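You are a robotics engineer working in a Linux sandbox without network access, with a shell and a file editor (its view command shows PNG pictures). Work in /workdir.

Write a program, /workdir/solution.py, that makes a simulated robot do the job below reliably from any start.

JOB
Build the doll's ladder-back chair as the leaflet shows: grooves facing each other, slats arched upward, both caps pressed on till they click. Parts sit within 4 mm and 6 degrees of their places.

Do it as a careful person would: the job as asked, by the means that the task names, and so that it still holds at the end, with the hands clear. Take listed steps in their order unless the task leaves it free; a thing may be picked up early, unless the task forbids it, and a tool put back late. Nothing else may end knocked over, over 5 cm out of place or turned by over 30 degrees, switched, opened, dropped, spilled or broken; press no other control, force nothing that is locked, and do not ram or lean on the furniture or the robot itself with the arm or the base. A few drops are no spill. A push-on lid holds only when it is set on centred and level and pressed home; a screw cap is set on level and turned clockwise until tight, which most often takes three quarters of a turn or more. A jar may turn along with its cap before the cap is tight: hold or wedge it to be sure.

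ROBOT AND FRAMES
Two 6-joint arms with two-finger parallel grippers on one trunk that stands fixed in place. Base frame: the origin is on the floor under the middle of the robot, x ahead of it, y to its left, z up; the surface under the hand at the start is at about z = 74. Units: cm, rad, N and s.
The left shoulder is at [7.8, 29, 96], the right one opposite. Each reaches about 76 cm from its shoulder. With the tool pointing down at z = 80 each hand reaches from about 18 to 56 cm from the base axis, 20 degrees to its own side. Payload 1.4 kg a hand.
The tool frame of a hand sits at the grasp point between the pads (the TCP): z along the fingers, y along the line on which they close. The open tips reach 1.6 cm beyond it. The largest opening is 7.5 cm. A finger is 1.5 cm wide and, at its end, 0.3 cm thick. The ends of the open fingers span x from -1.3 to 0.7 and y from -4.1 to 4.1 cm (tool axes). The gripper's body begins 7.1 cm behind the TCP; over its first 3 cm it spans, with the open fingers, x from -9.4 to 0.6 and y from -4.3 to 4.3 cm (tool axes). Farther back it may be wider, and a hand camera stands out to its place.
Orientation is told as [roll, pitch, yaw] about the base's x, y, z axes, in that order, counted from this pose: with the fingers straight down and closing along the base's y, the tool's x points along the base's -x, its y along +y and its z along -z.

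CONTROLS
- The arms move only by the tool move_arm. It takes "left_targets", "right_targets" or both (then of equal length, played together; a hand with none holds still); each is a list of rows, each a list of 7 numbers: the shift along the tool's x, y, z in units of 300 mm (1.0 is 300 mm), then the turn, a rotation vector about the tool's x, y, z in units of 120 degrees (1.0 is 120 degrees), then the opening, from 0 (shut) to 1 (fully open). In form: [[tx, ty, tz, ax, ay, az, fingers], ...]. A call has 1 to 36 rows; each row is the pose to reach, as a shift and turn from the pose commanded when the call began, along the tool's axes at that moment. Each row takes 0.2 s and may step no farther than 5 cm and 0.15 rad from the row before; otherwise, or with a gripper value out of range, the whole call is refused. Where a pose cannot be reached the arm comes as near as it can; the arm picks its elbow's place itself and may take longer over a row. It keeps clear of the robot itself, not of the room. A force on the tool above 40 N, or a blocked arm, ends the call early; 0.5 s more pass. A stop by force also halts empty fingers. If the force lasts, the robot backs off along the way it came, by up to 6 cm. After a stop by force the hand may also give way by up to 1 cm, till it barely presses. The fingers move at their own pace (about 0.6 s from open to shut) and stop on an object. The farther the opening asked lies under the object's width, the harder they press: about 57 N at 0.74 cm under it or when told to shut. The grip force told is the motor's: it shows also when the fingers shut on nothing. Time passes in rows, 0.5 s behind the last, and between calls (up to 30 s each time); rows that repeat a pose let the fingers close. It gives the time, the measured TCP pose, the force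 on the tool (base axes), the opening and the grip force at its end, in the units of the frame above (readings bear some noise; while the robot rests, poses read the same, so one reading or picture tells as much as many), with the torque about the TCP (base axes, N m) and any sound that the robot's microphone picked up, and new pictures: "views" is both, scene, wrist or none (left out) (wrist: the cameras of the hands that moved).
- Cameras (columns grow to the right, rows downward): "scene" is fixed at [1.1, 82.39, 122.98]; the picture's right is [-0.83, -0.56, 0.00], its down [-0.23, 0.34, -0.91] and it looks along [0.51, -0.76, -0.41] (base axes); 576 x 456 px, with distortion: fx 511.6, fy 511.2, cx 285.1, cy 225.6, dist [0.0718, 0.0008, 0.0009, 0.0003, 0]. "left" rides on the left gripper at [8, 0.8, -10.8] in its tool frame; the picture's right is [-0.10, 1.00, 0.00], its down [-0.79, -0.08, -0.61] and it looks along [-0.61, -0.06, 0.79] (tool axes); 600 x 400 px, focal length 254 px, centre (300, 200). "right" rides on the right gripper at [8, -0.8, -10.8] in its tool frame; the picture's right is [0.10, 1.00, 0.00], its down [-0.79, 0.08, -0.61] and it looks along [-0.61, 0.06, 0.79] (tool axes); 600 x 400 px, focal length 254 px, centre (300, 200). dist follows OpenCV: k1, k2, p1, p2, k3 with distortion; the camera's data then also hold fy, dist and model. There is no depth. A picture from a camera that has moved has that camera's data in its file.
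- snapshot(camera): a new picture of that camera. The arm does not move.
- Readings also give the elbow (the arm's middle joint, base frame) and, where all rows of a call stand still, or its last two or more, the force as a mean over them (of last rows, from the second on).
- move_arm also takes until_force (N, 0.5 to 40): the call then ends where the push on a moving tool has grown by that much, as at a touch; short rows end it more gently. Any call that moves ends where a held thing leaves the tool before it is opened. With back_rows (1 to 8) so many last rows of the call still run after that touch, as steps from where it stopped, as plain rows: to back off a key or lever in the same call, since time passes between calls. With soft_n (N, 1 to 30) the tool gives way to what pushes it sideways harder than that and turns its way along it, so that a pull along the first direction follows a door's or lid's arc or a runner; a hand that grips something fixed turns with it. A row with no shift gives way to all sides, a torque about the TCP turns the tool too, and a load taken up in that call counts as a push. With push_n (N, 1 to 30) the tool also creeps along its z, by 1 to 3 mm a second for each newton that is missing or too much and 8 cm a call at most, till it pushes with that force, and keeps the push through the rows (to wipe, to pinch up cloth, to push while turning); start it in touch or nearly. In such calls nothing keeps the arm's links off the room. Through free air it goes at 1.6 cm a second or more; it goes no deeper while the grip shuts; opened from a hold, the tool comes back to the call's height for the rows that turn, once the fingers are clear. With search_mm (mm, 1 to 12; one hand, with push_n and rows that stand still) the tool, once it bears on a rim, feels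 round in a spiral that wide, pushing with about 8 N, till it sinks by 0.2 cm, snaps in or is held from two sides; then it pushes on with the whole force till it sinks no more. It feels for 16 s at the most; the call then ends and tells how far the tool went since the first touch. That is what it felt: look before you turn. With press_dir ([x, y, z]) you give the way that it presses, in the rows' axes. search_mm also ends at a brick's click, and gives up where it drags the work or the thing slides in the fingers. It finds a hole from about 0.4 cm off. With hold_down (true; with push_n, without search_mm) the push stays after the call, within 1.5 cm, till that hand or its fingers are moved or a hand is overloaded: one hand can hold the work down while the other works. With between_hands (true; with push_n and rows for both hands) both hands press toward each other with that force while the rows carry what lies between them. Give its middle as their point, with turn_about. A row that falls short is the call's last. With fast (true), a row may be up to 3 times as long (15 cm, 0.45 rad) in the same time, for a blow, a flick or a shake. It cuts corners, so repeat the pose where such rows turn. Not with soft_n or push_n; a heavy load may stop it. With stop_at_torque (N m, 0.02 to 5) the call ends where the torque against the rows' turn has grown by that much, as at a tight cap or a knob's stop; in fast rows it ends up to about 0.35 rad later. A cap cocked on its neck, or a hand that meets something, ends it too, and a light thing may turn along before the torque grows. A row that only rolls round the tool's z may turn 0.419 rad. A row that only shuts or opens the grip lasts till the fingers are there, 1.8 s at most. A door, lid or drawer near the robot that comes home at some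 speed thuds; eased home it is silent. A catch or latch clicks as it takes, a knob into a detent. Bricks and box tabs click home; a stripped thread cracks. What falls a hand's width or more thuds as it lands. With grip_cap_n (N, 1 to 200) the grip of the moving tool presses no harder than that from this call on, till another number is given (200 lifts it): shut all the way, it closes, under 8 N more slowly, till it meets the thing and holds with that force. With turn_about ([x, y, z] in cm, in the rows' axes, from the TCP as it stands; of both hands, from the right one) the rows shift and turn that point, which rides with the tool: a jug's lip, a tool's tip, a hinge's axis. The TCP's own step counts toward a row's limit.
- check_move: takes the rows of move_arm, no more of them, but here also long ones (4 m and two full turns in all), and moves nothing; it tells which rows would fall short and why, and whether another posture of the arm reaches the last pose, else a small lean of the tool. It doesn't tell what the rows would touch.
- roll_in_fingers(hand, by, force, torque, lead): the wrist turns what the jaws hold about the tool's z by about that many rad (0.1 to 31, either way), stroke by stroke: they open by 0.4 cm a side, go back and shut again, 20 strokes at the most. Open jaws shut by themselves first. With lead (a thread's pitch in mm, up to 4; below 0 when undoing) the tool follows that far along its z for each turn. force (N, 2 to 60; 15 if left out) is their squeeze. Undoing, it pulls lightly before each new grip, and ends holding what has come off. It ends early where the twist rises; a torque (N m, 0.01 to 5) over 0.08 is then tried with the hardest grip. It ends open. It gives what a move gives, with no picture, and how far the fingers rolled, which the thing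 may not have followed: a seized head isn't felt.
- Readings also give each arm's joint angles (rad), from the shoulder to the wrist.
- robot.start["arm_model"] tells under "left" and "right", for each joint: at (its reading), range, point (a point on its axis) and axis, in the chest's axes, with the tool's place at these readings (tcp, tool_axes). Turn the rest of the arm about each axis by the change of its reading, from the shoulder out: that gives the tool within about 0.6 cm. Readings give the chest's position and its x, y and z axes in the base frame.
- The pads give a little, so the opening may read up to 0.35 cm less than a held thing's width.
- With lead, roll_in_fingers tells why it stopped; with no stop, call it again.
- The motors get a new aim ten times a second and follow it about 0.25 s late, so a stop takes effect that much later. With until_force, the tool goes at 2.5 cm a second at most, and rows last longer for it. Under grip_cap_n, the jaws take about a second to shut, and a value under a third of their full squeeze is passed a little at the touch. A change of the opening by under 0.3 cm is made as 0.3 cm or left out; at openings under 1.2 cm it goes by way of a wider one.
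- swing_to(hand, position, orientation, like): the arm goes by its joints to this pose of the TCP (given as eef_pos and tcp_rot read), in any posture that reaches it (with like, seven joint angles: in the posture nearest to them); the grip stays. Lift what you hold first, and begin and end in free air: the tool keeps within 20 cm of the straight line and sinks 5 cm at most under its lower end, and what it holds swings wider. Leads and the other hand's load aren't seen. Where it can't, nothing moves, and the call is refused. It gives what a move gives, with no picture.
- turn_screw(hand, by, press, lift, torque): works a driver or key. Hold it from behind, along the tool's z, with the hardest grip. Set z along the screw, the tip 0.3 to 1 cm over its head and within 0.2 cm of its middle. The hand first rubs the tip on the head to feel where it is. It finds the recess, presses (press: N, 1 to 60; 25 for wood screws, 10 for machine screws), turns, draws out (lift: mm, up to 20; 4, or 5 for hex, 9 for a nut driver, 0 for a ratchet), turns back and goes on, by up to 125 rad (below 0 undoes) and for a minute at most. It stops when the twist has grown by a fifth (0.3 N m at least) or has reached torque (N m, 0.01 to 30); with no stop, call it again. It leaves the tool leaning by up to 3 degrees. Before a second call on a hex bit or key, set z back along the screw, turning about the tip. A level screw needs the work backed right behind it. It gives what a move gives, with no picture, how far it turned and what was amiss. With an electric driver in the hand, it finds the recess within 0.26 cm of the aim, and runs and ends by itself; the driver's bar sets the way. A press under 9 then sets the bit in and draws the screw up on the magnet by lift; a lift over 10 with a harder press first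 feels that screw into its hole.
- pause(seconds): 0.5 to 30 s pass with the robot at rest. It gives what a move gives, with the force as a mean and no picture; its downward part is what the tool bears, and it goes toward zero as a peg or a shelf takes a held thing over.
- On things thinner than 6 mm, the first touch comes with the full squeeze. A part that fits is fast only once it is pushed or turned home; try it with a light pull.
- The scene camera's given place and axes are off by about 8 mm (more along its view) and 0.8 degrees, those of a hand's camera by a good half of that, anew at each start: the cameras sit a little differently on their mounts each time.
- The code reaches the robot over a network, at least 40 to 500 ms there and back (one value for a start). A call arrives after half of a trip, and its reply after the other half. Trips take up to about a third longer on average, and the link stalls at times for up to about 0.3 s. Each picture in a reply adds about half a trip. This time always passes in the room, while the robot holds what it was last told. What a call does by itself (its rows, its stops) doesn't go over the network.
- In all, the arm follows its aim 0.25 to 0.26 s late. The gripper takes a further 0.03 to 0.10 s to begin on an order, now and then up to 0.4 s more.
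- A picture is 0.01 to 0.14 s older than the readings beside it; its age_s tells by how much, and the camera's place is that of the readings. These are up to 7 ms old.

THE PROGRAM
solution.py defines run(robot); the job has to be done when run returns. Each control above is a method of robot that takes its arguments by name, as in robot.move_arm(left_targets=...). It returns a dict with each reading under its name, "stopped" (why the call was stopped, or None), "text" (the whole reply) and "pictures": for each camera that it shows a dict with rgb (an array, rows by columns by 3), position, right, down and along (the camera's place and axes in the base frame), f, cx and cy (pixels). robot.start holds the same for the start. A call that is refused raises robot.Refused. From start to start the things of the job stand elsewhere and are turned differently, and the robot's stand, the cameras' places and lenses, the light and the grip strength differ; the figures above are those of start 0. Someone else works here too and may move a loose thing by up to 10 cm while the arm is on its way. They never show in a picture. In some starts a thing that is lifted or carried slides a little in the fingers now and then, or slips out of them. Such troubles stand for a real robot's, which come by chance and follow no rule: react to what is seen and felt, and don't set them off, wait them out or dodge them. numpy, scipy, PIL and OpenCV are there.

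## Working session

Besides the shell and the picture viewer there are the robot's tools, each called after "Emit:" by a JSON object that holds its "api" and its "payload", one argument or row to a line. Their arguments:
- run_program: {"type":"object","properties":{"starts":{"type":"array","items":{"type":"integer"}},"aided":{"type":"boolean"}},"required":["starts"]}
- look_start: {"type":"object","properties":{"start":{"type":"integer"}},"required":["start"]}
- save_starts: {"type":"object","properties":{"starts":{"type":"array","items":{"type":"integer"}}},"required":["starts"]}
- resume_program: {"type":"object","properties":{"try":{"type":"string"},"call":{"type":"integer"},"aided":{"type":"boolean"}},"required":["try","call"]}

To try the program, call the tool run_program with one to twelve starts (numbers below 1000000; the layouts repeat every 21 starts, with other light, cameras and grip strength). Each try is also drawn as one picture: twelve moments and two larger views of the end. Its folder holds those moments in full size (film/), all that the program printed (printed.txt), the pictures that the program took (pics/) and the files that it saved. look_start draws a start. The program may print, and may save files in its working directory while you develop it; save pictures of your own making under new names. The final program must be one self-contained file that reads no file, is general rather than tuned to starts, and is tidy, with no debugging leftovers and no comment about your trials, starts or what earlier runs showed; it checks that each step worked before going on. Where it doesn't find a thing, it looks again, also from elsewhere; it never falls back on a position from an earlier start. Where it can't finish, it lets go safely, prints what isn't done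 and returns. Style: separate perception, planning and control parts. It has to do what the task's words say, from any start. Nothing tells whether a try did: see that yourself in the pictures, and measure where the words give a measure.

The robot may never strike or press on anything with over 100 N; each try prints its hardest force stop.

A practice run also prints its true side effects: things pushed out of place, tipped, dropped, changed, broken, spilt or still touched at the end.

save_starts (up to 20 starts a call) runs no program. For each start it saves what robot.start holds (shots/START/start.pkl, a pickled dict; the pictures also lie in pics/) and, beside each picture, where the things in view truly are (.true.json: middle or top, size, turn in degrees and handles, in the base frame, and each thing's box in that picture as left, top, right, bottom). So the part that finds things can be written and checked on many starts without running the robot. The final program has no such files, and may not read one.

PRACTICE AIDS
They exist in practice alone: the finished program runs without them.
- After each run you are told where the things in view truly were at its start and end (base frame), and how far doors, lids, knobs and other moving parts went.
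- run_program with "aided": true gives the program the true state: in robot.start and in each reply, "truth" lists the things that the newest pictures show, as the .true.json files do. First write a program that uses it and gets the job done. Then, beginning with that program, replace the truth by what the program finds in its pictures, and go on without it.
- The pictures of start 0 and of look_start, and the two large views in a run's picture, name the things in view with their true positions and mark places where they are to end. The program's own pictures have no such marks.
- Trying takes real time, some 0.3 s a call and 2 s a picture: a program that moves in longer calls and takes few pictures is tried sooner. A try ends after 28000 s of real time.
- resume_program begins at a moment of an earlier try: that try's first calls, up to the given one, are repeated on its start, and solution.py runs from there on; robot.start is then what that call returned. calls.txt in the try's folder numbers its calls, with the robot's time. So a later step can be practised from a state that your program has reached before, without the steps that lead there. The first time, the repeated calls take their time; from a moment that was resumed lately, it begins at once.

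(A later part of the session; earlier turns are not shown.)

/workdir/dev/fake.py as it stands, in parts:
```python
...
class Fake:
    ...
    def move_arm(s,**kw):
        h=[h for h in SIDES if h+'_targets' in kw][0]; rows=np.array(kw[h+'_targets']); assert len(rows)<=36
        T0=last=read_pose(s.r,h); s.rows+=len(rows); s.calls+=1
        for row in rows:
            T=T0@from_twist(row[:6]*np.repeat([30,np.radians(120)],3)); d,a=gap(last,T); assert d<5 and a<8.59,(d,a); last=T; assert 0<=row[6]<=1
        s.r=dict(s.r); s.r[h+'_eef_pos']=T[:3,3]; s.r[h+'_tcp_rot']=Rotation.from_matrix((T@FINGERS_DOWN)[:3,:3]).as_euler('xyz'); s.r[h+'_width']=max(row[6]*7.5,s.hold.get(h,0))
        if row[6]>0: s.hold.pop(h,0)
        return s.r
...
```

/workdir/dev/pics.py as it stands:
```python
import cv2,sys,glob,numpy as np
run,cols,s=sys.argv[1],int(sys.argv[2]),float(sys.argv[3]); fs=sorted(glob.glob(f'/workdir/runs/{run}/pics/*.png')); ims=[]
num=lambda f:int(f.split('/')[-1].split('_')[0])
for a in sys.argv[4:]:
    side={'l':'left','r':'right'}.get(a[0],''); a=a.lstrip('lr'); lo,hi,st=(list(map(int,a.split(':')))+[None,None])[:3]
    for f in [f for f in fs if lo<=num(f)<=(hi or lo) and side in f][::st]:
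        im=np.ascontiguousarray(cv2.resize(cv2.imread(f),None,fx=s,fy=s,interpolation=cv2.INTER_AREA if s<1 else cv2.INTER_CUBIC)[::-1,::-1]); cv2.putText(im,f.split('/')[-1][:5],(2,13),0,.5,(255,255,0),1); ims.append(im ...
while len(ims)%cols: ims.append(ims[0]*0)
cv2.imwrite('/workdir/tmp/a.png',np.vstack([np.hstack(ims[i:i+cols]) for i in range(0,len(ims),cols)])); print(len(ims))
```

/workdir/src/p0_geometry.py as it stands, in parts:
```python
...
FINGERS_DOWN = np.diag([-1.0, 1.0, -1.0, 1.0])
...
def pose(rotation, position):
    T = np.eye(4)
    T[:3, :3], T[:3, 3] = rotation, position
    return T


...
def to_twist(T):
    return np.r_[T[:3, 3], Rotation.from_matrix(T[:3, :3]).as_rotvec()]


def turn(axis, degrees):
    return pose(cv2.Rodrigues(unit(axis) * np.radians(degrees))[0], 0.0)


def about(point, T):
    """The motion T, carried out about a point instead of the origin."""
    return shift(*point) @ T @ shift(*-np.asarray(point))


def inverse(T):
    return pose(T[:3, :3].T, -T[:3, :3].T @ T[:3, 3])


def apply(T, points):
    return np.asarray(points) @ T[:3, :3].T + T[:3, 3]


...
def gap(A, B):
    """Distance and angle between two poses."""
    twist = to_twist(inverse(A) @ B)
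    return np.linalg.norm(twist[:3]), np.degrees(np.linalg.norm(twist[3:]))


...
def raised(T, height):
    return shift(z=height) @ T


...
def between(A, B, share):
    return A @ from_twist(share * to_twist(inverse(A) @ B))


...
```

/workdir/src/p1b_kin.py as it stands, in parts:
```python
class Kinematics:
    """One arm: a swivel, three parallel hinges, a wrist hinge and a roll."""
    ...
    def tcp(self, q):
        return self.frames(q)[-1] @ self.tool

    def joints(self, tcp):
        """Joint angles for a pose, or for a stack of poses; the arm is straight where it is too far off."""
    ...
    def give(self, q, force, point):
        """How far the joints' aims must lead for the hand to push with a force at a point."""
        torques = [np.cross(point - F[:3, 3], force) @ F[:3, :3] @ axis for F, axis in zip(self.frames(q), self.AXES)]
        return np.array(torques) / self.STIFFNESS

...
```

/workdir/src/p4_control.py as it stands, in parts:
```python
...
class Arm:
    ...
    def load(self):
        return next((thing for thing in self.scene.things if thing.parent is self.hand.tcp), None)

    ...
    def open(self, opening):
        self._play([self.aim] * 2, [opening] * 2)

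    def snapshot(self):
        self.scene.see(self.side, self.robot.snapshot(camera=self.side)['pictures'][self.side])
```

View /workdir/tmp/a.png

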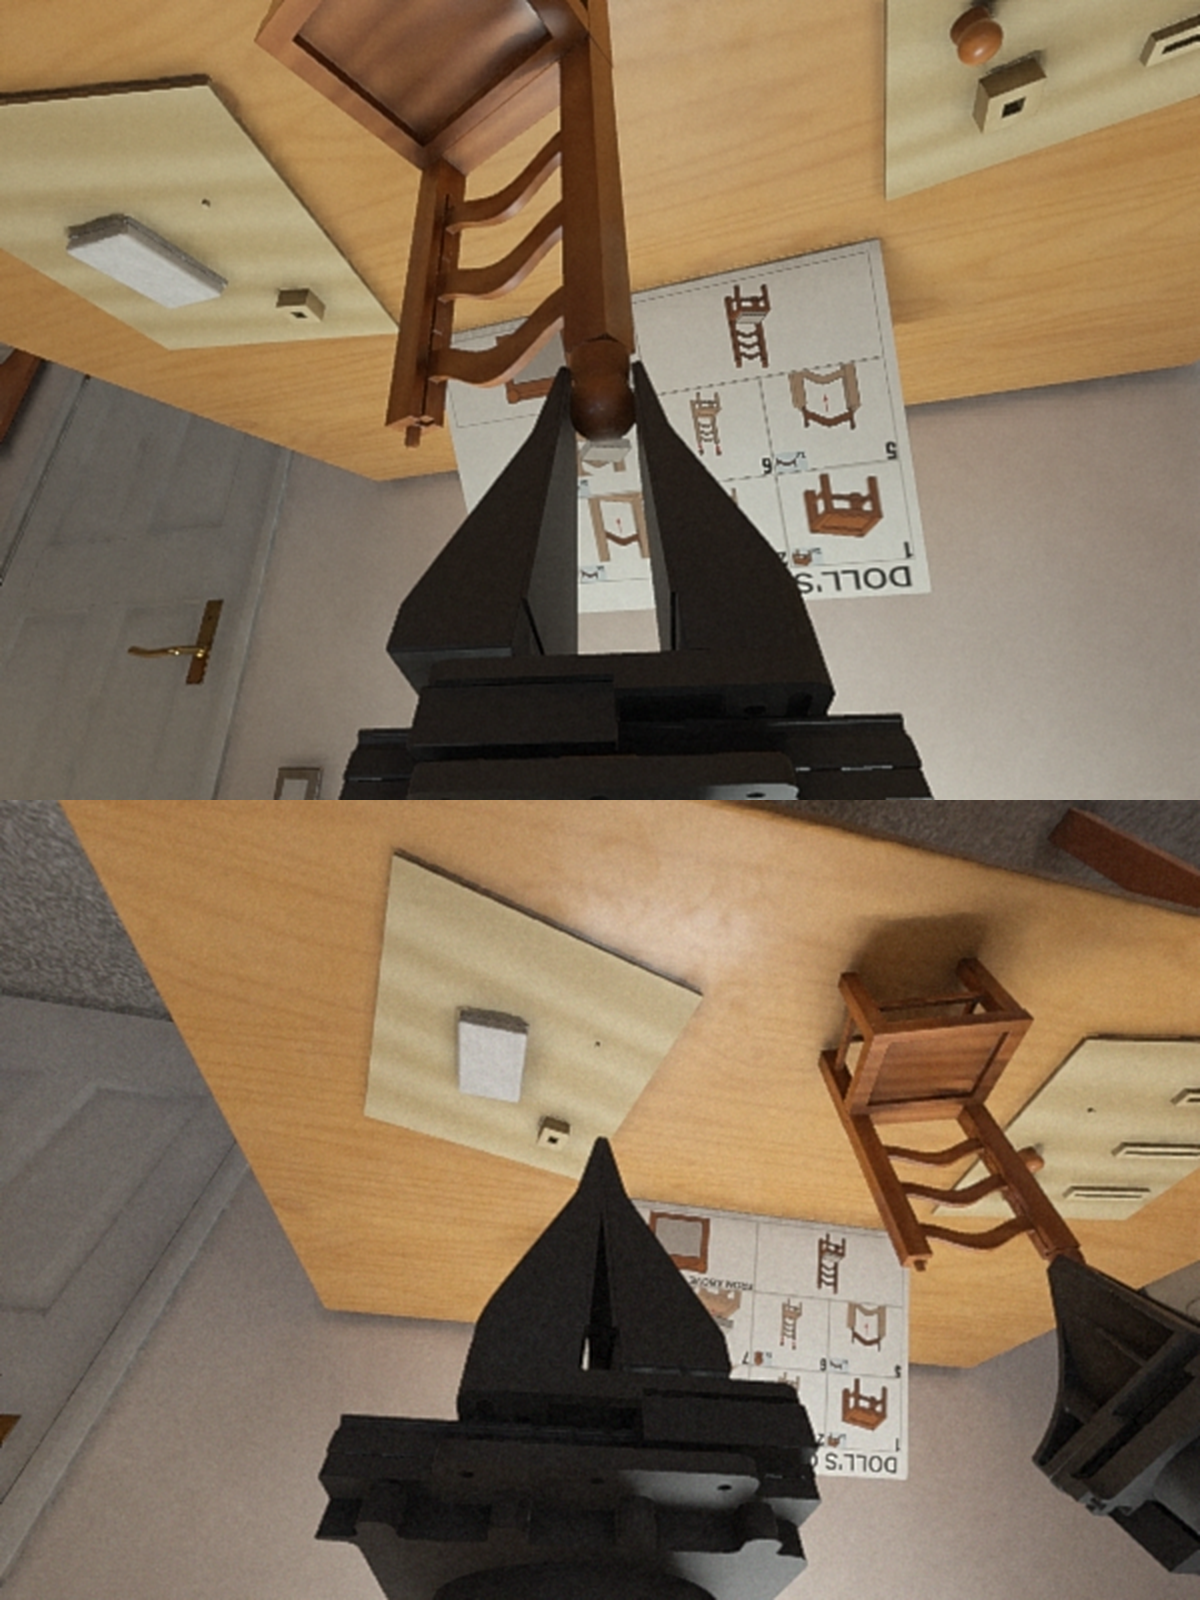

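```bash
cd /workdir; cat src/p1b_kin.py; cat src/p0_geometry.py | grep -n "^def \|^[A-Z_, ]* =" ; sed -n 1,60p dev/wrap.py
```

```text
class Kinematics:
    """One arm: a swivel, three parallel hinges, a wrist hinge and a roll."""

    AXES = (Z, Y, Y, Y, X, Z)
    STIFFNESS = 100 * np.array([80.0, 80.0, 80.0, 10.0, 10.0, 10.0])    # N cm per rad

    def __init__(self, start, side):
        model, joints = start['arm_model'][side], [0, 1, 3, 4, 5, 6]
        chest = pose(np.array(start['chest axes']).T, start['chest position'])
        points = apply(chest, np.array(model['point'])[joints])
        axes = np.array(model['axis'])[joints] @ chest[:3, :3].T
        tool = chest @ from_twist(to_twist(pose(np.array(model['tool_axes']).T, model['tcp'])))
        wrist = points[5] + axes[5] * (axes[5] @ (points[4] - points[5]))
        self.base = np.r_[points[0, :2], points[1, 2]]
        chain = np.array([self.base, points[1], points[2], points[3], wrist])
        self.lengths = np.linalg.norm(np.diff(chain, axis=0), axis=1)
        out, upper, fore, drop = self.lengths
        self.links = [shift(*self.base), shift(x=out), shift(z=upper), shift(z=fore), shift(z=-drop), shift()]
        self.tool = FINGERS_DOWN @ shift(*-apply(inverse(tool), wrist))
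        q = self.joints(tool)
        signs = np.sign([F[:3, :3] @ own @ given for F, own, given in zip(self.frames(q), self.AXES, axes)])
        spans = np.array(model['range'])[joints] - np.array(model['at'])[joints, None]
        self.low, self.high = np.sort(q[:, None] + signs[:, None] * spans).T
        self.low[1] = max(self.low[1], -1.0)        # leaning back farther, the arm meets the trunk

    def frames(self, q):
        steps = (link @ from_twist(np.r_[0, 0, 0, axis * angle]) for link, axis, angle in zip(self.links, self.AXES, q))
        return list(itertools.accumulate(steps, np.matmul))

    def tcp(self, q):
        return self.frames(q)[-1] @ self.tool

    def joints(self, tcp):
        """Joint angles for a pose, or for a stack of poses; the arm is straight where it is too far off."""
        out, upper, fore, drop = self.lengths
        ahead, aside, up, _ = np.moveaxis(shift(*-self.base) @ tcp @ inverse(self.tool), (-2, -1), (0, 1))
        swivel = np.arctan2(aside[3], ahead[3])
        ahead, aside = np.cos(swivel) * ahead + np.sin(swivel) * aside, np.cos(swivel) * aside - np.sin(swivel) * ahead
        pitch = np.arctan2(ahead[2], up[2])
        hinge, roll = -np.arcsin(np.clip(aside[2], -1, 1)), np.arctan2(aside[0], aside[1])
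        x, z = ahead[3] + drop * np.sin(pitch) - out, up[3] + drop * np.cos(pitch)
        elbow = np.arccos(np.clip((x * x + z * z - upper ** 2 - fore ** 2) / (2 * upper * fore), -1, 1))
        shoulder = np.arctan2(x, z) - np.arctan2(fore * np.sin(elbow), upper + fore * np.cos(elbow))
        return np.stack([swivel, shoulder, elbow, pitch - shoulder - elbow, hinge, roll], -1)

    def slack(self, q):
        """How far (rad) joint angles lie inside their ranges."""
        return np.min([np.minimum(q - self.low, self.high - q).min(-1), q[..., 2] - 0.4, 1.25 - abs(q[..., 4])], 0)

    def within_range(self, q):
        return np.clip(q, np.maximum(self.low + 0.06, [-9, -9, 0.5, -9, -9, -9]), self.high - 0.06)

    def give(self, q, force, point):
        """How far the joints' aims must lead for the hand to push with a force at a point."""
        torques = [np.cross(point - F[:3, 3], force) @ F[:3, :3] @ axis for F, axis in zip(self.frames(q), self.AXES)]
        return np.array(torques) / self.STIFFNESS

    def outward(self, point):
        """The heading from the shoulder to a point."""
        return heading(np.asarray(point)[:2] - self.base[:2])
19:SIDES = ('left', 'right')
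20:TABLE_Z = 74.0
27:SETBACKS = (Trouble, ValueError, LookupError)       # the last two where a fit or a plan has nothing to go by
30:def other_side(side):
38:FINGERS_DOWN = np.diag([-1.0, 1.0, -1.0, 1.0])
39:X, Y, Z = np.eye(3)
42:def pose(rotation, position):
43:    T = np.eye(4)
48:def shift(x=0.0, y=0.0, z=0.0):
52:def from_twist(twist):
57:def to_twist(T):
61:def turn(axis, degrees):
65:def about(point, T):
70:def inverse(T):
74:def apply(T, points):
78:def unit(vector):
82:def heading(vector):
86:def tilt(T):
90:def gap(A, B):
96:def tool_pose(position, yaw, pitch):
101:def tool_poses(yaws, pitches, rolls):
108:def corners(*ranges):
112:def circle(radius, z, count):
117:def raised(T, height):
121:def on_table(T):
125:def between(A, B, share):
129:def slide(start, spot, angle, share=1.0):
134:def level_with(rest, T):


# ---- development wrapper
import pickle, time, traceback, re, os
np.set_printoptions(precision=2, suppress=True, linewidth=200)
def tw(T):
    t=to_twist(T); t[3:]=np.degrees(t[3:]); return t
def dump_state(b):
    sc=b.scene; idx=lambda n: None if n is None else (sc.nodes.index(n) if n in sc.nodes else 'keep')
    return dict(offsets={h:x.error.offsets for h,x in sc.hands.items()},cov=sc.covariance.astype(np.float64), nodes=[(idx(n.parent),n.T,n.known) for n in sc.nodes],
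        hands={h:(x.read.T,x.width) for h,x in sc.hands.items()}, arms={h:(a.aim,a.opening,a.lead.copy()) for h,a in b.arms.items()},
        extra={k:v for k,v in vars(b).items() if isinstance(v,(int,float,np.ndarray))}, done=[sc.nodes.index(n) for n in getattr(b,'done',[])])
def load_state(b,s):
    sc=b.scene; sc.covariance=np.pad(s['cov'],(0,len(sc.covariance)-len(s['cov']))); sc.views={}
    for n,(p,T,k) in zip(sc.nodes,s['nodes']):
        if p!='keep': n.parent=None if p is None else sc.nodes[p]
        n.T,n.known=T,k
    for h,(T,w) in s['hands'].items(): sc.hands[h].read.T=T; sc.hands[h].open_to(w)
    for h,x in sc.hands.items():
        W=x.tcp.world; T=x.error.T; x.error.offsets=np.zeros(6); x.error.follow()
        if 'offsets' in s: x.error.offsets=s['offsets'][h]; x.error.follow(); continue
        A=np.linalg.inv(x.error.freedom.T@np.diag(1/loose(.3,.6)**2)@x.error.freedom+np.diag(1/x.error.DOUBT**2))@x.error.freedom.T@np.diag(1/loose(.3,.6)**2)
        x.error.nudge(A@to_twist(inverse(x.read.T)@W)); x.tcp.T=inverse(x.error.world)@W
        M=np.eye(len(sc.covariance)); M[x.tcp.slot,x.error.slot]=np.eye(6); M[x.error.slot,x.error.slot]=0; sc.covariance=M@sc.covariance@M.T
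        G=np.zeros((len(M),6)); G[x.error.slot]=np.eye(6); G[x.tcp.slot]=-x.error.freedom; sc.covariance+=G*(x.error.DOUBT/3)**2@G.T
    for h,(aim,o,l) in s['arms'].items(): b.arms[h].aim,b.arms[h].opening,b.arms[h].lead=aim,o,l.copy()
    vars(b).update(s['extra']); b.done=[sc.nodes[i] for i in s['done']]
class Rec:
    def __init__(self,robot):
        self.robot=robot; self.start=robot.start; self.Refused=robot.Refused; self.log=[dict(name='start',r=robot.start,state=None)]; self.b=None
    def __getattr__(self,name):
        def f(**kw):
            if self.b: self.log[-1]['state']=dump_state(self.b)
            r=getattr(self.robot,name)(**kw)
            self.log.append(dict(name=name,kw=kw,r=r,state=None,stack=[x.name for x in traceback.extract_stack() if x.filename==f.__code__.co_filename][1:-1]))
            odd=[x for x in r['text'].split('\n') if not re.match(r'(time_s|left_|right_|chest|taken|stops so far|\w+ joints allow|truth)',x)]
            if odd: DBG('   ',' | '.join(odd)[:300])
            return r
        return f
REC=None
def DBG(*a): print('[%d]'%(len(REC.log)-1 if REC else 0),*[round(x,2) if isinstance(x,float) else x for x in a],file=open('dbg.txt','a'))
_init=Builder.__init__
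def _init2(self,robot):
    _init(self,robot); robot.b=self
Builder.__init__=_init2
def resumed(robot,run,call):
    log=pickle.load(open(f'/workdir/runs/{run}/log.pkl','rb')); now=robot.start
    robot.start=log[0]['r']; b=Builder(robot); load_state(b,log[call]['state']); robot.log=log[:call+1]
    for l in robot.log[1:]: l['r'].pop('pictures',0)
    b.clicked=[c.parent for c in b.scene.caps if c in b.done]
    for a in b.arms.values(): a.reply=log[max(i for i in range(call+1) if log[i]['name']=='move_arm')]['r']
    return b
_run=globals().get('run')
def run(robot):
    global REC
    REC=Rec(robot); t0=time.time()
    try: (globals().get('main') or _run)(REC)
    except Exception: DBG(traceback.format_exc()); print(traceback.format_exc()[-200:])
    finally:
        if REC.b: REC.log[-1]['state']=dump_state(REC.b)
```

```bash
cd /workdir; cat > dev/probe_head.py <<'E'

import pickle
def run(robot):
    s=robot.start; side='left'
    K=Kinematics(pickle.load(open('/workdir/shots/12/start.pkl','rb')),side)
    def show(): 
        r=robot.snapshot(camera='left'); print([(t['centre'],t.get('tilt'),t.get('turn')) for t in r.get('truth',[]) if t['name'] in('post cap',) and t['centre'][2]>80])
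    def st(tag,r): print(tag, r[side+'_eef_pos'], r.get(side+'_mean force',r[side+'_contact_force']), r[side+'_width'], [l for l in r['text'].split('\n') if 'heard' in l], r.get('stopped') or '')
    T0=pose(Rotation.from_euler('xyz',s[side+'_tcp_rot']).as_matrix(),s[side+'_eef_pos'])@FINGERS_DOWN
    aim=[T0]; P=apply(T0,0.9*Z)
    st('start',s)
    def go(tag,steps):
        rows=[]
        last=aim[0]
        for T,f in steps:
            q=K.joints(T); A=K.tcp(q+K.give(q,-f*Z,P))
            n=int(max(gap(last,A)[0]/0.5,gap(last,A)[1]/3))+1
            rows+=[between(last,A,(k+1)/n) for k in range(n)]; last=A
        rows+=[last,last]
        for i in range(0,len(rows),36):
            b=rows[i:i+36]
            r=robot.move_arm(left_targets=[list(to_twist(inverse(aim[0])@A)/np.repeat([30,np.radians(120)],3))+[0.0] for A in b]); aim[0]=b[-1]
            st(tag,r)
            if 'heard' in r['text']: show(); raise StopIteration
    try: probe(go,show,T0,P)
    except StopIteration: pass
E
cat > tmp/pr.py <<'E'
def probe(go,show,T0,P):
    go('press',[(T0,22)]); go('rel',[(T0,0)])
    go('lift',[(raised(T0,0.6),0)]); show()
    go('press',[(T0,22)]); go('rel',[(T0,0)]); show()
    T=about(P,turn(Z,25))@T0
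    go('twist',[(T,0)]); go('press',[(T,22)]); go('rel',[(T,0)]); show()
E
cat src/p0_geometry.py src/p1b_kin.py dev/probe_head.py tmp/pr.py > solution.py; ls shots | head -30 | tr '\n' ' '
```

```text
0 1 10 11 12 13 14 15 16 17 18 19 2 20 3 4 5 6 7 8 9 
```

Emit:
{"api": "resume_program", "payload": {
  "try": "025_start117",
  "call": 336,
  "aided": true
}}

```text
start 117: the program ran to its end; ended at 840 s after 11 calls; force stops 0; side effects: dollchair cap1 is still touched; picture: runs/030_start117/film.png
truly, at the start (base frame, cm): doll chair frame middle [55.2, -1.4, 78.2], turned 25.0 degrees; grooved post middle [52.5, 26.4, 82.6], turned -170.0 degrees; grooved post middle [53.8, -26.0, 82.6], turned 166.0 degrees; arched slat middle [37.8, 35.0, 76.6], turned -80.0 degrees; arched slat middle [44.7, 36.2, 76.6], turned -80.0 degrees; arched slat middle [51.5, 37.4, 76.6], turned -80.0 degrees; seat pad middle [45.9, -32.4, 75.7], turned -2.0 degrees; post cap middle [47.9, 23.4, 76.0], turned -14.0 degrees; post cap middle [49.0, -13.1, 75.2], turned -82.0 degrees; parts board middle [45.5, 31.3, 75.3], turned -80.0 degrees; parts board middle [46.6, -30.5, 75.3], turned -104.0 degrees
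truly, at the end (base frame, cm): doll chair frame middle [37.8, -0.4, 78.2], turned -48.0 degrees; grooved post middle [43.3, -1.1, 88.4], turned 132.0 degrees; grooved post middle [37.8, 5.2, 88.5], turned -46.0 degrees; arched slat middle [40.6, 2.1, 93.5], turned -49.0 degrees; arched slat middle [40.5, 2.1, 89.9], turned -49.0 degrees; arched slat middle [40.5, 2.1, 86.3], turned -49.0 degrees; seat pad middle [45.9, -32.3, 75.7], turned -2.0 degrees; post cap middle [47.3, 23.4, 76.0], turned -14.0 degrees; post cap middle [37.8, 5.3, 96.9], turned 142.0 degrees; parts board middle [46.5, -30.4, 75.3], turned -104.0 degrees; parts board middle [44.9, 31.3, 75.3], turned -80.0 degrees; leaflet middle [73.6, 0.9, 87.3], turned -90.0 degrees
start [37.95, 5.51, 97.57] [1.13, -0.7, 0.5] 1.71 [] 
press [37.66, 5.76, 97.22] [-0.63, 0.13, 19.86] 1.71 [] 
rel [37.89, 5.51, 97.6] [0.81, -0.22, 0.22] 1.71 [] 
lift [37.86, 5.54, 97.94] [-0.45, 0.45, -0.66] 1.71 [] 
[([38.1, 5.2, 97.2], 0, None)]
press [37.36, 5.93, 97.25] [-0.93, 0.19, 19.88] 1.71 [] 
rel [37.67, 5.7, 97.58] [-0.38, 0.59, -0.91] 1.71 [] 
[([37.9, 5.4, 96.9], 0, None)]
twist [37.54, 5.52, 97.82] [-1.45, 1.47, -1.55] 1.71 [] 
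press [37.39, 5.63, 97.28] [0.11, 0.06, 19.7] 1.71 [] 
rel [37.66, 5.5, 97.58] [0.24, 0.21, 0.41] 1.71 [] 
[([37.8, 5.3, 96.9], 1, None)]
```

```bash
cd /workdir; sed -i "s/if t\['name'\] in('post cap',) and t\['centre'\]\[2\]>80/if t['name'] in('post cap','grooved post','doll chair frame') and t['centre'][2]>77/; s/t.get('turn')/t['foot_top_z']/" dev/probe_head.py
cat > tmp/pr.py <<'E'
def probe(go,show,T0,P):
    show()
    go('lift',[(raised(T0,0.7),0)]); show()
    go('press',[(T0,22)]); go('rel',[(T0,0)]); show()
    go('lift',[(raised(T0,0.7),0)]); show()
    go('lift',[(raised(T0,1.6),0)]); show()
E
cat src/p0_geometry.py src/p1b_kin.py dev/probe_head.py tmp/pr.py > solution.py
```

```text
(no output)
```

Emit:
{"api": "resume_program", "payload": {
  "try": "025_start117",
  "call": 336,
  "aided": true
}}

```text
start 117: the program ran to its end; ended at 823 s after 10 calls; force stops 0; side effects: dollchair cap1 is still touched; picture: runs/031_start117/film.png
truly, at the start (base frame, cm): doll chair frame middle [55.2, -1.4, 78.2], turned 25.0 degrees; grooved post middle [52.5, 26.4, 82.6], turned -170.0 degrees; grooved post middle [53.8, -26.0, 82.6], turned 166.0 degrees; arched slat middle [37.8, 35.0, 76.6], turned -80.0 degrees; arched slat middle [44.7, 36.2, 76.6], turned -80.0 degrees; arched slat middle [51.5, 37.4, 76.6], turned -80.0 degrees; seat pad middle [45.9, -32.4, 75.7], turned -2.0 degrees; post cap middle [47.9, 23.4, 76.0], turned -14.0 degrees; post cap middle [49.0, -13.1, 75.2], turned -82.0 degrees; parts board middle [45.5, 31.3, 75.3], turned -80.0 degrees; parts board middle [46.6, -30.5, 75.3], turned -104.0 degrees
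truly, at the end (base frame, cm): doll chair frame middle [36.0, 0.2, 78.4], turned -70.0 degrees; grooved post middle [41.0, -3.0, 88.5], turned 110.0 degrees; grooved post middle [38.0, 5.3, 89.9], turned -71.0 degrees; arched slat middle [39.5, 1.1, 92.1], turned -71.0 degrees; arched slat middle [39.5, 1.2, 89.6], turned -71.0 degrees; arched slat middle [39.5, 1.2, 87.1], turned -71.0 degrees; seat pad middle [45.9, -32.3, 75.7], turned -2.0 degrees; post cap middle [47.3, 23.4, 76.0], turned -14.0 degrees; post cap middle [38.0, 5.3, 98.3], turned 117.0 degrees; parts board middle [46.5, -30.4, 75.3], turned -104.0 degrees; parts board middle [44.9, 31.3, 75.3], turned -80.0 degrees; leaflet middle [73.6, 0.9, 87.3], turned -90.0 degrees
start [37.95, 5.51, 97.57] [1.13, -0.7, 0.5] 1.71 [] 
[([36.1, 0.1, 78.2], 0, [74.0, 82.5]), ([40.8, -2.8, 88.4], 0, [80.6, 96.3]), ([38.2, 5.2, 88.5], 0, [80.6, 96.3]), ([38.2, 5.2, 96.9], 0, [95.6, 98.1])]
lift [37.87, 5.53, 97.82] [0.3, 0.56, -0.83] 1.71 [] 
[([36.1, 0.1, 78.2], 0, [74.0, 82.5]), ([40.9, -2.8, 88.5], 1, [80.6, 96.3]), ([38.2, 5.3, 88.7], 0, [80.8, 96.5]), ([38.1, 5.2, 97.1], 0, [95.8, 98.3])]
press [37.35, 5.97, 97.18] [-0.41, -0.25, 20.68] 1.71 [] 
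rel [37.7, 5.72, 97.6] [0.19, 0.14, -0.74] 1.71 [] 
[([35.9, 0.3, 78.2], 0, [74.0, 82.5]), ([40.8, -2.4, 88.5], 0, [80.6, 96.3]), ([37.9, 5.5, 88.5], 1, [80.6, 96.3]), ([37.9, 5.4, 96.9], 0, [95.6, 98.1])]
lift [37.72, 5.67, 98.11] [-0.72, 0.96, -0.9] 1.71 [] 
[([36.0, 0.3, 78.2], 0, [74.0, 82.5]), ([40.8, -2.6, 88.5], 1, [80.6, 96.3]), ([38.0, 5.4, 89.0], 0, [81.1, 96.8]), ([38.0, 5.4, 97.4], 0, [96.2, 98.6])]
lift [37.78, 5.66, 98.99] [-0.93, 0.79, -1.18] 1.71 [] 
[([36.0, 0.2, 78.4], 1, [74.0, 82.7]), ([41.0, -3.0, 88.5], 3, [80.6, 96.4]), ([38.0, 5.3, 89.9], 0, [82.0, 97.7]), ([38.0, 5.3, 98.3], 0, [97.1, 99.5])]
```

```bash
cd /workdir; sed -n 290,322p runs/025_start117/calls.txt | tr '\n' ';' | sed 's/ s move_arm/m/g; s/ s snapshot/s/g'; echo; sed -n 372,395p runs/025_start117/calls.txt | tr '\n' ';' | sed 's/ s move_arm/m/g; s/ s snapshot/s/g'
cat > tmp/pr.py <<'E'
def probe(go,show,T0,P):
    show()
    go('rel',[(T0,-9)]); show()
    go('lift',[(raised(T0,0.9),-9)]); show()
    for f in (0,2,4,6,8,10,12):
        go('press',[(T0,f)])
E
cat src/p0_geometry.py src/p1b_kin.py dev/probe_head.py tmp/pr.py > solution.py
```

```text
290 697.6m;291 700.6m;292 701.1s;293 710.1m;294 711.5m;295 712.0s;296 713.9m;297 716.8m;298 719.4m;299 719.8s;300 720.5s;301 725.4m;302 725.9s;303 726.5s;304 730.4m;305 730.9s;306 731.6s;307 734.9m;308 735.4s;309 736.2s;310 739.1m;311 739.6s;312 740.3s;313 743.4m;314 745.0m;315 747.0m;316 747.5s;317 748.2s;318 753.1m;319 754.8m;320 759.1m;321 760.5m;322 762.2m;
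372 892.7s;373 898.8m;374 899.2s;375 899.9s;376 904.1m;377 904.5s;378 905.2s;379 909.0m;380 909.5s;381 910.2s;382 913.9m;383 914.4s;384 915.1s;385 919.0m;386 919.6s;387 920.3s;388 927.0m;389 930.0m;390 931.6m;391 933.6m;392 934.0s;393 934.8s;394 940.9m;395 943.4m;
```

Emit:
{"api": "resume_program", "payload": {
  "try": "025_start117",
  "call": 385,
  "aided": true
}}

```text
start 117: the program ran to its end; ended at 939 s after 11 calls; force stops 0; side effects: dollchair cap0 is still touched; picture: runs/032_start117/film.png
truly, at the start (base frame, cm): doll chair frame middle [55.2, -1.4, 78.2], turned 25.0 degrees; grooved post middle [52.5, 26.4, 82.6], turned -170.0 degrees; grooved post middle [53.8, -26.0, 82.6], turned 166.0 degrees; arched slat middle [37.8, 35.0, 76.6], turned -80.0 degrees; arched slat middle [44.7, 36.2, 76.6], turned -80.0 degrees; arched slat middle [51.5, 37.4, 76.6], turned -80.0 degrees; seat pad middle [45.9, -32.4, 75.7], turned -2.0 degrees; post cap middle [47.9, 23.4, 76.0], turned -14.0 degrees; post cap middle [49.0, -13.1, 75.2], turned -82.0 degrees; parts board middle [45.5, 31.3, 75.3], turned -80.0 degrees; parts board middle [46.6, -30.5, 75.3], turned -104.0 degrees
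truly, at the end (base frame, cm): doll chair frame middle [36.1, 0.1, 78.2], turned -72.0 degrees; grooved post middle [40.8, -2.8, 88.4], turned 108.0 degrees; grooved post middle [38.2, 5.2, 88.4], turned -72.0 degrees; arched slat middle [39.5, 1.3, 93.5], turned -73.0 degrees; arched slat middle [39.5, 1.3, 89.9], turned -72.0 degrees; arched slat middle [39.5, 1.3, 86.3], turned -72.0 degrees; seat pad middle [45.9, -32.3, 75.7], turned -2.0 degrees; post cap middle [40.7, -2.8, 96.7], turned -90.0 degrees; post cap middle [38.2, 5.2, 96.9], turned 116.0 degrees; parts board middle [46.5, -30.4, 75.3], turned -104.0 degrees; leaflet middle [73.6, 0.9, 87.3], turned -90.0 degrees; parts board middle [44.9, 31.3, 75.3], turned -80.0 degrees
start [40.51, -2.04, 97.04] [0.79, -0.43, 9.3] 1.71 [] 
[([36.1, 0.1, 78.2], 0, [74.0, 82.5]), ([40.9, -2.8, 88.4], 0, [80.6, 96.3]), ([38.2, 5.2, 88.4], 0, [80.6, 96.3]), ([40.8, -2.8, 96.8], 1, [95.6, 98.1]), ([38.2, 5.2, 96.9], 0, [95.6, 98.1])]
rel [40.43, -2.07, 97.34] [-0.86, 1.41, -0.56] 1.71 [] 
[([36.1, 0.1, 78.2], 0, [74.0, 82.5]), ([40.8, -2.7, 88.5], 0, [80.6, 96.3]), ([38.2, 5.2, 88.4], 0, [80.6, 96.3]), ([40.7, -2.7, 96.9], 1, [95.7, 98.2]), ([38.2, 5.2, 96.9], 0, [95.6, 98.1])]
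lift [40.63, -2.25, 98.62] [-1.65, 1.11, -0.58] 1.71 [] 
[([36.1, 0.1, 78.2], 0, [74.0, 82.5]), ([40.8, -2.8, 88.5], 0, [80.6, 96.3]), ([38.2, 5.2, 88.4], 0, [80.6, 96.3]), ([40.9, -2.9, 98.3], 1, [97.0, 99.5]), ([38.2, 5.2, 96.9], 0, [95.6, 98.1])]
press [40.47, -1.97, 97.05] [0.41, -0.14, 8.26] 1.71 [] 
press [40.37, -2.01, 96.99] [0.62, -0.06, 10.36] 1.71 [] 
press [40.34, -1.92, 96.91] [0.14, -0.01, 12.34] 1.71 [] 
press [40.4, -1.87, 96.83] [0.46, -0.13, 14.65] 1.71 [] 
press [40.22, -1.85, 96.71] [0.48, -0.87, 16.25] 1.71 ['heard: snap'] 
[([36.1, 0.1, 78.2], 0, [74.0, 82.5]), ([40.8, -2.8, 88.4], 1, [80.6, 96.3]), ([38.2, 5.2, 88.4], 0, [80.6, 96.3]), ([40.7, -2.8, 96.7], 1, [95.5, 98.0]), ([38.2, 5.2, 96.9], 0, [95.6, 98.1])]
```

```bash
cd /workdir; cd dev; python pics.py 025_start117 4 0.5 340:362; ls ../runs/025_start117/pics | grep png | sed -n '150,175p' | tr '\n' ' '
```

```text
12
353_left.png 354_right.png 358_left.png 359_right.png 365_left.png 366_right.png 370_left.png 371_right.png 375_left.png 377_left.png 381_left.png 382_right.png 385_left.png 386_right.png 388_left.png 389_right.png 391_left.png 392_right.png 394_left.png 395_right.png 399_left.png 400_right.png 404_left.png 406_left.png 410_left.png 412_left.png 
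```

View /workdir/tmp/a.png

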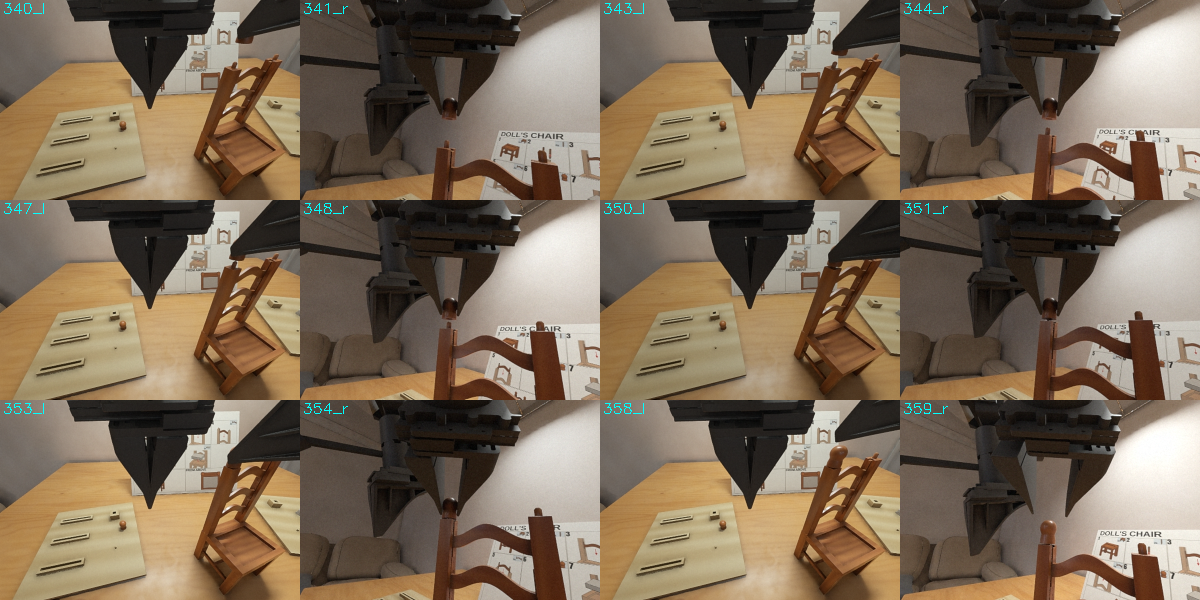

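```bash
cd /workdir; for f in $(grep -l 'yet to be pressed' runs/*/dbg.txt); do echo == $f; grep -B4 -A14 'yet to be pressed' $f | grep 'press\|heard\|DOWN\|grip' | cut -c1-130; done | head -90
```

```text
== runs/013_start1/dbg.txt
[379] DOWN [ 0.07 -0.12 -0.44] [-0.3  0.6  0.1] frR68
[384] TROUBLE the cap has yet to be pressed home
[396] grip 1.67 [ 0.24 -0.34 -0.14] [-0.04  0.   -0.05 -0.    0.   -0.  ]
[399] press 4 [ 0.02  0.01 -0.79] [ 1.4 -0.2  3.7] 1.59 0.15
[402] press 8 [-0.    0.01 -0.77] [-0.9 -0.7  5.7] 1.08 0.17
[405] press 12 [ 0.01  0.   -0.79] [-0.4  0.2  9.3] 1.31 0.15
[408] press 15 [ 0.01  0.   -0.79] [-0.9  0.3 13.3] 1.51 0.19
[409]     heard: snap
[421] grip 5.51 [-0.04  0.09  0.41] [-0.   -0.   -0.14 -0.    0.    0.  ]
== runs/018_start40/dbg.txt
[314] press 22 [-0.04 -0.03 14.87] [-0.2  0.9 20. ] 0.79 0.24 0.3
[317] press 26 [-0.03 -0.03 14.86] [ 0.4 -0.4 23.2] 1.02 0.15 0.32
[320] press 30 [-0.06 -0.03 14.87] [-0.9  1.6 27.3] 1.19 0.3 0.29
[325] TROUBLE the cap has yet to be pressed home
[339] grip 1.72 [ 0.9  -0.29  0.64]
[342] press 4 [-0.05 -0.03 14.87] [ 0.3 -1.5  4.2] 0.53 0.21 0.13
[345] press 9 [-0.05 -0.02 14.85] [0.  0.2 8.5] 0.46 0.46 0.22
[348] press 13 [-0.06 -0.02 14.88] [ 0.1 -1.3 12.6] 0.27 0.39 0.14
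[351] press 16 [-0.05 -0.01 14.86] [-0.4  0.7 14.3] 0.39 0.39 0.14
[354] press 19 [-0.03 -0.01 14.95] [ 0.3 -0.1 17.8] 2.15 0.39 0.14
[357] press 22 [-0.19 -0.06 15.04] [-0.6  0.3 19.5] 4.1 0.5 0.17
[360] press 26 [-0.   -0.01 14.87] [-0.7  0.4 22.7] 3.91 1.58 0.8
[363] press 30 [-0.02 -0.01 14.88] [ 0.2  0.7 28.1] 3.53 1.56 0.59
[368] TROUBLE the cap has yet to be pressed home
[383] grip 1.72 [-0.57  0.44  0.1 ]
[386] press 4 [-0.06 -0.01 14.88] [ 0.9 -1.3  6.6] 0.46 0.5 0.08
[389] press 9 [-0.11 -0.01 14.9 ] [-0.8  0.3 10.1] 1.15 0.62 0.2
[392] press 13 [-0.12 -0.01 14.9 ] [-0.1  0.3 14.1] 1.76 0.83 0.31
[395] press 16 [-0.08  0.01 14.84] [-0.9  0.6 16.6] 2.09 1.25 0.63
[398] press 19 [-0.14 -0.01 14.87] [ 0.2  0.9 19.3] 2.41 1.48 0.75
[401] press 22 [-0.06  0.02 14.84] [-0.2  0.3 20.6] 2.15 1.54 0.83
[404] press 26 [-0.07  0.01 14.85] [-0.1  0.4 25.5] 1.51 1.37 0.66
[407] press 30 [-0.02  0.01 14.84] [ 0.   0.8 30.1] 0.98 1.2 0.62
[412] TROUBLE the cap has yet to be pressed home
[427] grip 1.69 [0.36 0.13 0.85]
[430] press 4 [-0.17 -0.11 14.85] [0.  0.7 5.3] 2.43 0.63 0.08
[433] press 9 [-0.21 -0.14 14.84] [0.  1.3 9.4] 1.88 0.96 0.32
[436] press 13 [-0.22 -0.12 14.8 ] [-0.2  0.7 13.9] 2.1 1.22 0.5
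[439] press 16 [-0.21 -0.12 14.79] [-0.2  0.7 16. ] 2.8 1.21 0.51
[442] press 19 [-0.17 -0.06 14.79] [ 0.2  0.5 18. ] 2.5 1.25 0.52
[445] press 22 [-0.13 -0.05 14.79] [ 0.7  1.4 20.8] 2.45 1.37 0.68
[479] press 19 [-0.1  -0.01 14.89] [ 1.   0.4 20.8] 1.29 0.77 0.19
[482] press 22 [-0.07  0.   14.88] [-0.5  0.6 20.4] 1.12 0.51 0.16
[485] press 26 [-0.08 -0.   14.88] [-0.4  0.6 26.4] 1.18 0.79 0.25
[488] press 30 [-0.09 -0.01 14.88] [-1.   0.1 30.7] 1.39 0.79 0.2
[493] TROUBLE the cap has yet to be pressed home
[508] grip 1.72 [-0.28  0.46  0.44]
[511] press 4 [-0.03  0.01 14.85] [0.1 1.  5.1] 1.52 0.38 0.06
[514] press 9 [-0.07 -0.01 14.87] [-0.9  0.1  9.2] 1.44 0.59 0.17
[517] press 13 [-0.04  0.01 14.85] [-0.8  0.3 13.8] 2.33 0.85 0.35
[520] press 16 [ 0.02  0.02 14.82] [-0.4 -0.8 16.3] 1.92 1.2 0.58
[523] press 19 [-0.03  0.01 14.82] [ 0.6 -0.1 17.7] 1.35 0.84 0.49
[560] press 22 [ 0.    0.04 14.84] [ 0.   0.9 21.7] 1.92 1.03 0.58
[563] press 26 [ 0.01  0.03 14.85] [-0.1 -0.1 25.9] 2.02 1.11 0.62
[566] press 30 [-0.02  0.01 14.85] [-0.3  0.2 29.7] 2.06 1.08 0.6
[571] TROUBLE the cap has yet to be pressed home
[586] grip 1.72 [0.05 0.08 0.57]
[589] press 4 [-0.05 -0.01 14.87] [ 0.9 -0.2  5.6] 0.5 0.21 0.14
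[592] press 9 [-0.08 -0.01 14.89] [-1.   1.1  9.9] 0.34 0.4 0.15
[595] press 13 [-0.13 -0.03 14.91] [-0.5  0.2 15.5] 0.74 0.6 0.12
[598] press 16 [-0.14 -0.03 14.91] [-0.2  0.2 16.1] 1.0 0.64 0.11
[601] press 19 [-0.11 -0.02 14.89] [-1.3  0.2 18.9] 1.37 0.79 0.39
[604] press 22 [-0.06 -0.01 14.88] [ 0.1  0.  21.8] 1.3 0.75 0.43
[607] press 26 [-0.05 -0.   14.87] [ 0.6  1.6 26.6] 1.65 0.82 0.39
[610] press 30 [-0.03  0.   14.87] [-1.9  0.7 29. ] 2.03 0.87 0.49
[615] TROUBLE the cap has yet to be pressed home
[630] grip 1.69 [ 0.26 -0.04 -0.09]
[633] press 4 [-0.03  0.   14.89] [ 1.6 -0.7  7.1] 0.44 0.23 0.17
[636] press 9 [-0.04 -0.01 14.9 ] [ 0.7 -1.7  8.3] 0.16 0.51 0.13
[639] press 13 [-0.02 -0.01 14.91] [ 0.1 -0.4 12.5] 0.19 0.47 0.11
[642] press 16 [-0.01 -0.03 14.9 ] [ 0.1  0.7 13.9] 0.35 0.51 0.11
[645] press 19 [-0.01 -0.03 14.91] [-0.4  0.4 17.5] 0.35 0.21 0.07
[648] press 22 [-0.01 -0.05 14.92] [-0.6  0.5 20.2] 0.38 0.07 0.05
[651] press 26 [-0.01 -0.04 14.9 ] [ 0.5 -0.6 24.8] 0.4 0.31 0.03
[654] press 30 [-0.01 -0.04 14.9 ] [ 0.7  0.2 27.4] 0.58 0.39 0.06
[659] TROUBLE the cap has yet to be pressed home
[671] grip 1.69 [ 0.57 -0.49  0.25]
[674] press 4 [-0.01 -0.03 14.86] [0.  0.1 3.5] 0.42 0.09 0.13
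[677] press 9 [-0.   -0.02 14.87] [ 0.  -0.7  7.9] 0.14 0.24 0.18
[680] press 13 [-0.01 -0.03 14.86] [ 0.5  0.2 10.9] 0.33 0.31 0.11
[683] press 16 [ 0.   -0.01 14.85] [ 1.  -0.7 15.2] 0.48 0.31 0.11
[686] press 19 [ 0.   -0.01 14.86] [ 1.3  0.4 18.2] 0.45 0.35 0.1
[689] press 22 [-0.01 -0.04 14.87] [ 0.1 -0.2 18.7] 0.35 0.3 0.08
[692] press 26 [-0.01 -0.04 14.87] [-0.3  0.1 22.7] 0.19 0.39 0.07
[695] press 30 [-0.   -0.04 14.87] [ 0.9  1.2 28. ] 0.32 0.5 0.02
[700] TROUBLE the cap has yet to be pressed home
== runs/018_start45/dbg.txt
[365] DOWN [ 0.05  0.   -0.52] [-0.5  0.7  0.6] slL57
[368] press 1 [ 0.04  0.   14.96] [0.8 0.1 2.2] 1.1 0.01 0.09
```

```bash
cd /workdir; grep -h '\] press' runs/0[12]*/dbg.txt | awk '{print $3,$4}' | sed 's/\] .*/]/' | sort | uniq -c; grep -H 'press \[28\]\|press \[23' runs/0*/dbg.txt | cut -c1-150
```

```text
      1 1 [
      8 12 [
      1 12 [-0.
      1 12 [-0.02
      1 12 [-0.04
      1 12 [-0.06
      6 13 [
      1 13 [-0.
      3 13 [-0.01
      4 13 [-0.02
      5 13 [-0.03
      3 13 [-0.04
      1 13 [-0.05
      2 13 [-0.06
      1 13 [-0.07
      2 13 [-0.08
      2 13 [-0.09
      1 13 [-0.1
      2 13 [-0.12
      3 13 [-0.13
      1 13 [-0.14
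      1 13 [-0.17
      1 13 [-0.22
      4 15 [
      1 15 [-0.05
      3 16 [
      1 16 [-0.01
      1 16 [-0.05
      1 16 [-0.06
      2 16 [-0.08
      1 16 [-0.1
      1 16 [-0.14
      1 16 [-0.21
      1 17 [-0.01
      1 19 [
      1 19 [-0.01
      3 19 [-0.03
      1 19 [-0.06
      1 19 [-0.1
      1 19 [-0.11
      1 19 [-0.14
      1 19 [-0.17
      1 19 [10.89
      1 22 [
      2 22 [-0.01
      2 22 [-0.04
      2 22 [-0.06
      1 22 [-0.07
      1 22 [-0.13
      1 22 [-0.19
      1 26 [
      1 26 [-0.
      2 26 [-0.01
      1 26 [-0.03
      1 26 [-0.05
      1 26 [-0.07
      1 26 [-0.08
      1 27 [-0.01
      1 30 [-0.
      1 30 [-0.01
      3 30 [-0.02
      1 30 [-0.03
      1 30 [-0.06
      1 30 [-0.09
     12 4 [
      7 4 [-0.01
      1 4 [-0.02
      8 4 [-0.03
      3 4 [-0.04
      4 4 [-0.05
      4 4 [-0.06
      2 4 [-0.07
      1 4 [-0.08
      2 4 [-0.09
      3 4 [-0.1
      1 4 [-0.11
      1 4 [-0.12
      1 4 [-0.13
      1 4 [-0.14
      2 4 [-0.17
      6 8 [
      1 8 [-0.
      2 8 [-0.02
      1 8 [-0.03
      1 8 [-0.04
      1 8 [-0.06
      5 9 [
      2 9 [-0.
      3 9 [-0.01
      3 9 [-0.02
      3 9 [-0.03
      3 9 [-0.04
      4 9 [-0.05
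      2 9 [-0.06
      2 9 [-0.07
      3 9 [-0.08
      1 9 [-0.09
      3 9 [-0.11
      2 9 [-0.12
      1 9 [-0.13
      1 9 [-0.14
      1 9 [-0.18
      1 9 [-0.21
      1 9 [-0.59
      2 [1]
     47 [4]
     47 [9]
```

```bash
cd /workdir/dev; python - <<'E'
import pickle
for run,rng in (('018_start40',range(285,345)),('018_start45',range(360,410))):
    log=pickle.load(open(f'../runs/{run}/log.pkl','rb'))
    last=None
    for i in rng:
        r=log[i]['r']
        c=[(t['centre'][2],t['foot_top_z']) for t in r.get('truth',[]) if t['name'] in('post cap',) and t['centre'][2]>90]
        if log[i]['name']=='move_arm':
            sd='left' if 'left_targets' in log[i]['kw'] else 'right'
            print(run,i,log[i]['stack'][-4:-2],r[sd+'_contact_force'][2],'SNAP' if 'heard' in r['text'] else '')
        elif c and c!=last: print('     ',c); last=c
E
grep -l 'press \[1\]' ../runs/*/dbg.txt | while read f; do echo $f; grep -A22 'press \[1\]' $f | grep 'press\|heard' | cut -c1-120; done
```

```text
018_start40 285 ['offer', 'settle'] 1.1 
      [(99.2, [98.0, 100.4])]
018_start40 288 ['offer', 'settle'] 0.5 
      [(98.6, [97.3, 99.9])]
018_start40 291 ['engage', 'settle'] 0.2 
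      [(98.0, [96.7, 99.2])]
018_start40 294 ['engage', 'follow'] 0.9 
      [(97.3, [96.0, 98.5])]
018_start40 297 ['press_cap', 'press'] 4.3 
      [(96.8, [95.6, 98.1])]
018_start40 300 ['press_cap', 'press'] 8.5 
018_start40 303 ['press_cap', 'press'] 13.0 
      [(96.8, [95.5, 98.1])]
018_start40 306 ['press_cap', 'press'] 15.2 
      [(96.7, [95.5, 98.0])]
018_start40 309 ['press_cap', 'press'] 17.3 
018_start40 312 ['press_cap', 'press'] 20.0 
018_start40 315 ['press_cap', 'press'] 23.2 
018_start40 318 ['press_cap', 'press'] 27.3 
      [(96.7, [95.4, 98.0])]
018_start40 321 ['press_cap', 'press'] 3.4 
018_start40 322 ['let_go', 'open'] -0.2 
018_start40 323 ['withdraw', 'glide'] -0.7 
      [(96.7, [95.5, 98.0])]
018_start40 326 ['travel', 'follow'] -0.4 
018_start40 327 ['lift_clear', 'glide'] -0.7 
018_start40 328 ['travel', 'follow'] 0.8 
018_start40 329 ['reach', 'follow'] -0.3 
018_start40 330 ['reach', 'follow'] -0.6 
018_start40 333 ['reach', 'follow'] -0.3 
018_start40 334 ['approach', 'settle'] 0.8 
018_start40 336 ['approach', 'settle'] 0.5 
018_start40 338 ['pick', 'glide'] 0.0 
018_start40 339 ['pick', 'grip'] 1.7 
018_start40 340 ['press_cap', 'press'] 4.2 
018_start40 343 ['press_cap', 'press'] 8.5 
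018_start45 360 ['engage', 'settle'] -0.1 
      [(98.0, [96.8, 99.2]), (96.7, [95.5, 98.0])]
018_start45 363 ['engage', 'follow'] 0.6 
      [(97.1, [95.8, 98.3]), (96.7, [95.5, 98.0])]
018_start45 366 ['press_cap', 'press'] 2.2 
      [(96.9, [95.6, 98.1]), (96.7, [95.5, 98.0])]
018_start45 369 ['press_cap', 'press'] 0.7 
018_start45 370 ['let_go', 'open'] 0.3 
018_start45 371 ['withdraw', 'glide'] -0.1 
018_start45 374 ['travel', 'follow'] 1.0 
018_start45 375 ['lift_clear', 'glide'] -0.3 
018_start45 376 ['travel', 'follow'] -0.4 
018_start45 377 ['reach', 'follow'] -0.9 
018_start45 378 ['reach', 'follow'] 1.0 
018_start45 381 ['reach', 'follow'] -1.1 
018_start45 382 ['approach', 'settle'] -0.1 
018_start45 384 ['approach', 'settle'] 0.7 
018_start45 386 ['approach', 'settle'] -0.2 
018_start45 388 ['pick', 'glide'] 1.3 
018_start45 389 ['pick', 'grip'] -0.2 
018_start45 390 ['press_cap', 'press'] 4.3 
      [(96.8, [95.6, 98.1]), (96.7, [95.5, 98.0])]
018_start45 393 ['press_cap', 'press'] 9.0 
018_start45 396 ['press_cap', 'press'] 13.0 
018_start45 399 ['press_cap', 'press'] 14.6 SNAP
018_start45 400 ['press_cap', 'press'] 1.5 
018_start45 401 ['let_go', 'open'] 0.2 
018_start45 402 ['withdraw', 'glide'] -1.2 
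      [(96.7, [95.5, 98.0]), (96.7, [95.5, 98.0])]
018_start45 405 ['reach', 'follow'] 0.6 
018_start45 406 ['approach', 'settle'] 0.5 
018_start45 408 ['lift_clear', 'glide'] -1.6 
018_start45 409 ['travel', 'follow'] 0.5 
../runs/021_start47/dbg.txt
[461] press [1] [ 0.02 -0.06 15.  ] [-1.   1.6  3.2] 0.62 0.31 0.11
[466] TROUBLE the cap has yet to be pressed home
[490] press [4] [-0.05 -0.1  15.  ] [-0.2 -0.2  5.5] 0.82 0.28 0.17
[493] press [9] [-0.04 -0.08 14.96] [ 0.5  0.5 10.1] 1.83 0.8 0.44
[494]     heard: snap
../runs/023_start66/dbg.txt
[402] press [1] [ 0.03 -0.14 14.73] [-0.1 -0.5  2.8] 0.97 0.26 0.22
[407] TROUBLE the cap has yet to be pressed home 
[432] press [4] [ 0.02  0.01 14.88] [-0.3 -0.3  5.3] 0.86 0.29 0.11
[435] press [9] [ 0.02  0.02 14.9 ] [1.2 1.4 8.4] 1.7 0.34 0.13
[436]     heard: snap
```

```bash
cd /workdir; sed -i "s/s=robot.start; side='left'/s=robot.start; side=SIDE/; s/robot.move_arm(left_targets=\(.*\) for A in b\])/robot.move_arm(**{side+'_targets':\1 for A in b]})/" dev/probe_head.py; grep -n move_arm dev/probe_head.py
cat > tmp/pr.py <<'E'
SIDE='right'
def probe(go,show,T0,P):
    show()
    go('lift',[(raised(T0,1.3),0)]); show()
E
cat src/p0_geometry.py src/p1b_kin.py dev/probe_head.py tmp/pr.py > solution.py; python -m py_compile solution.py
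```

```text
22:            r=robot.move_arm(**{side+'_targets':[list(to_twist(inverse(aim[0])@A)/np.repeat([30,np.radians(120)],3))+[0.0] for A in b]}); aim[0]=b[-1]
```

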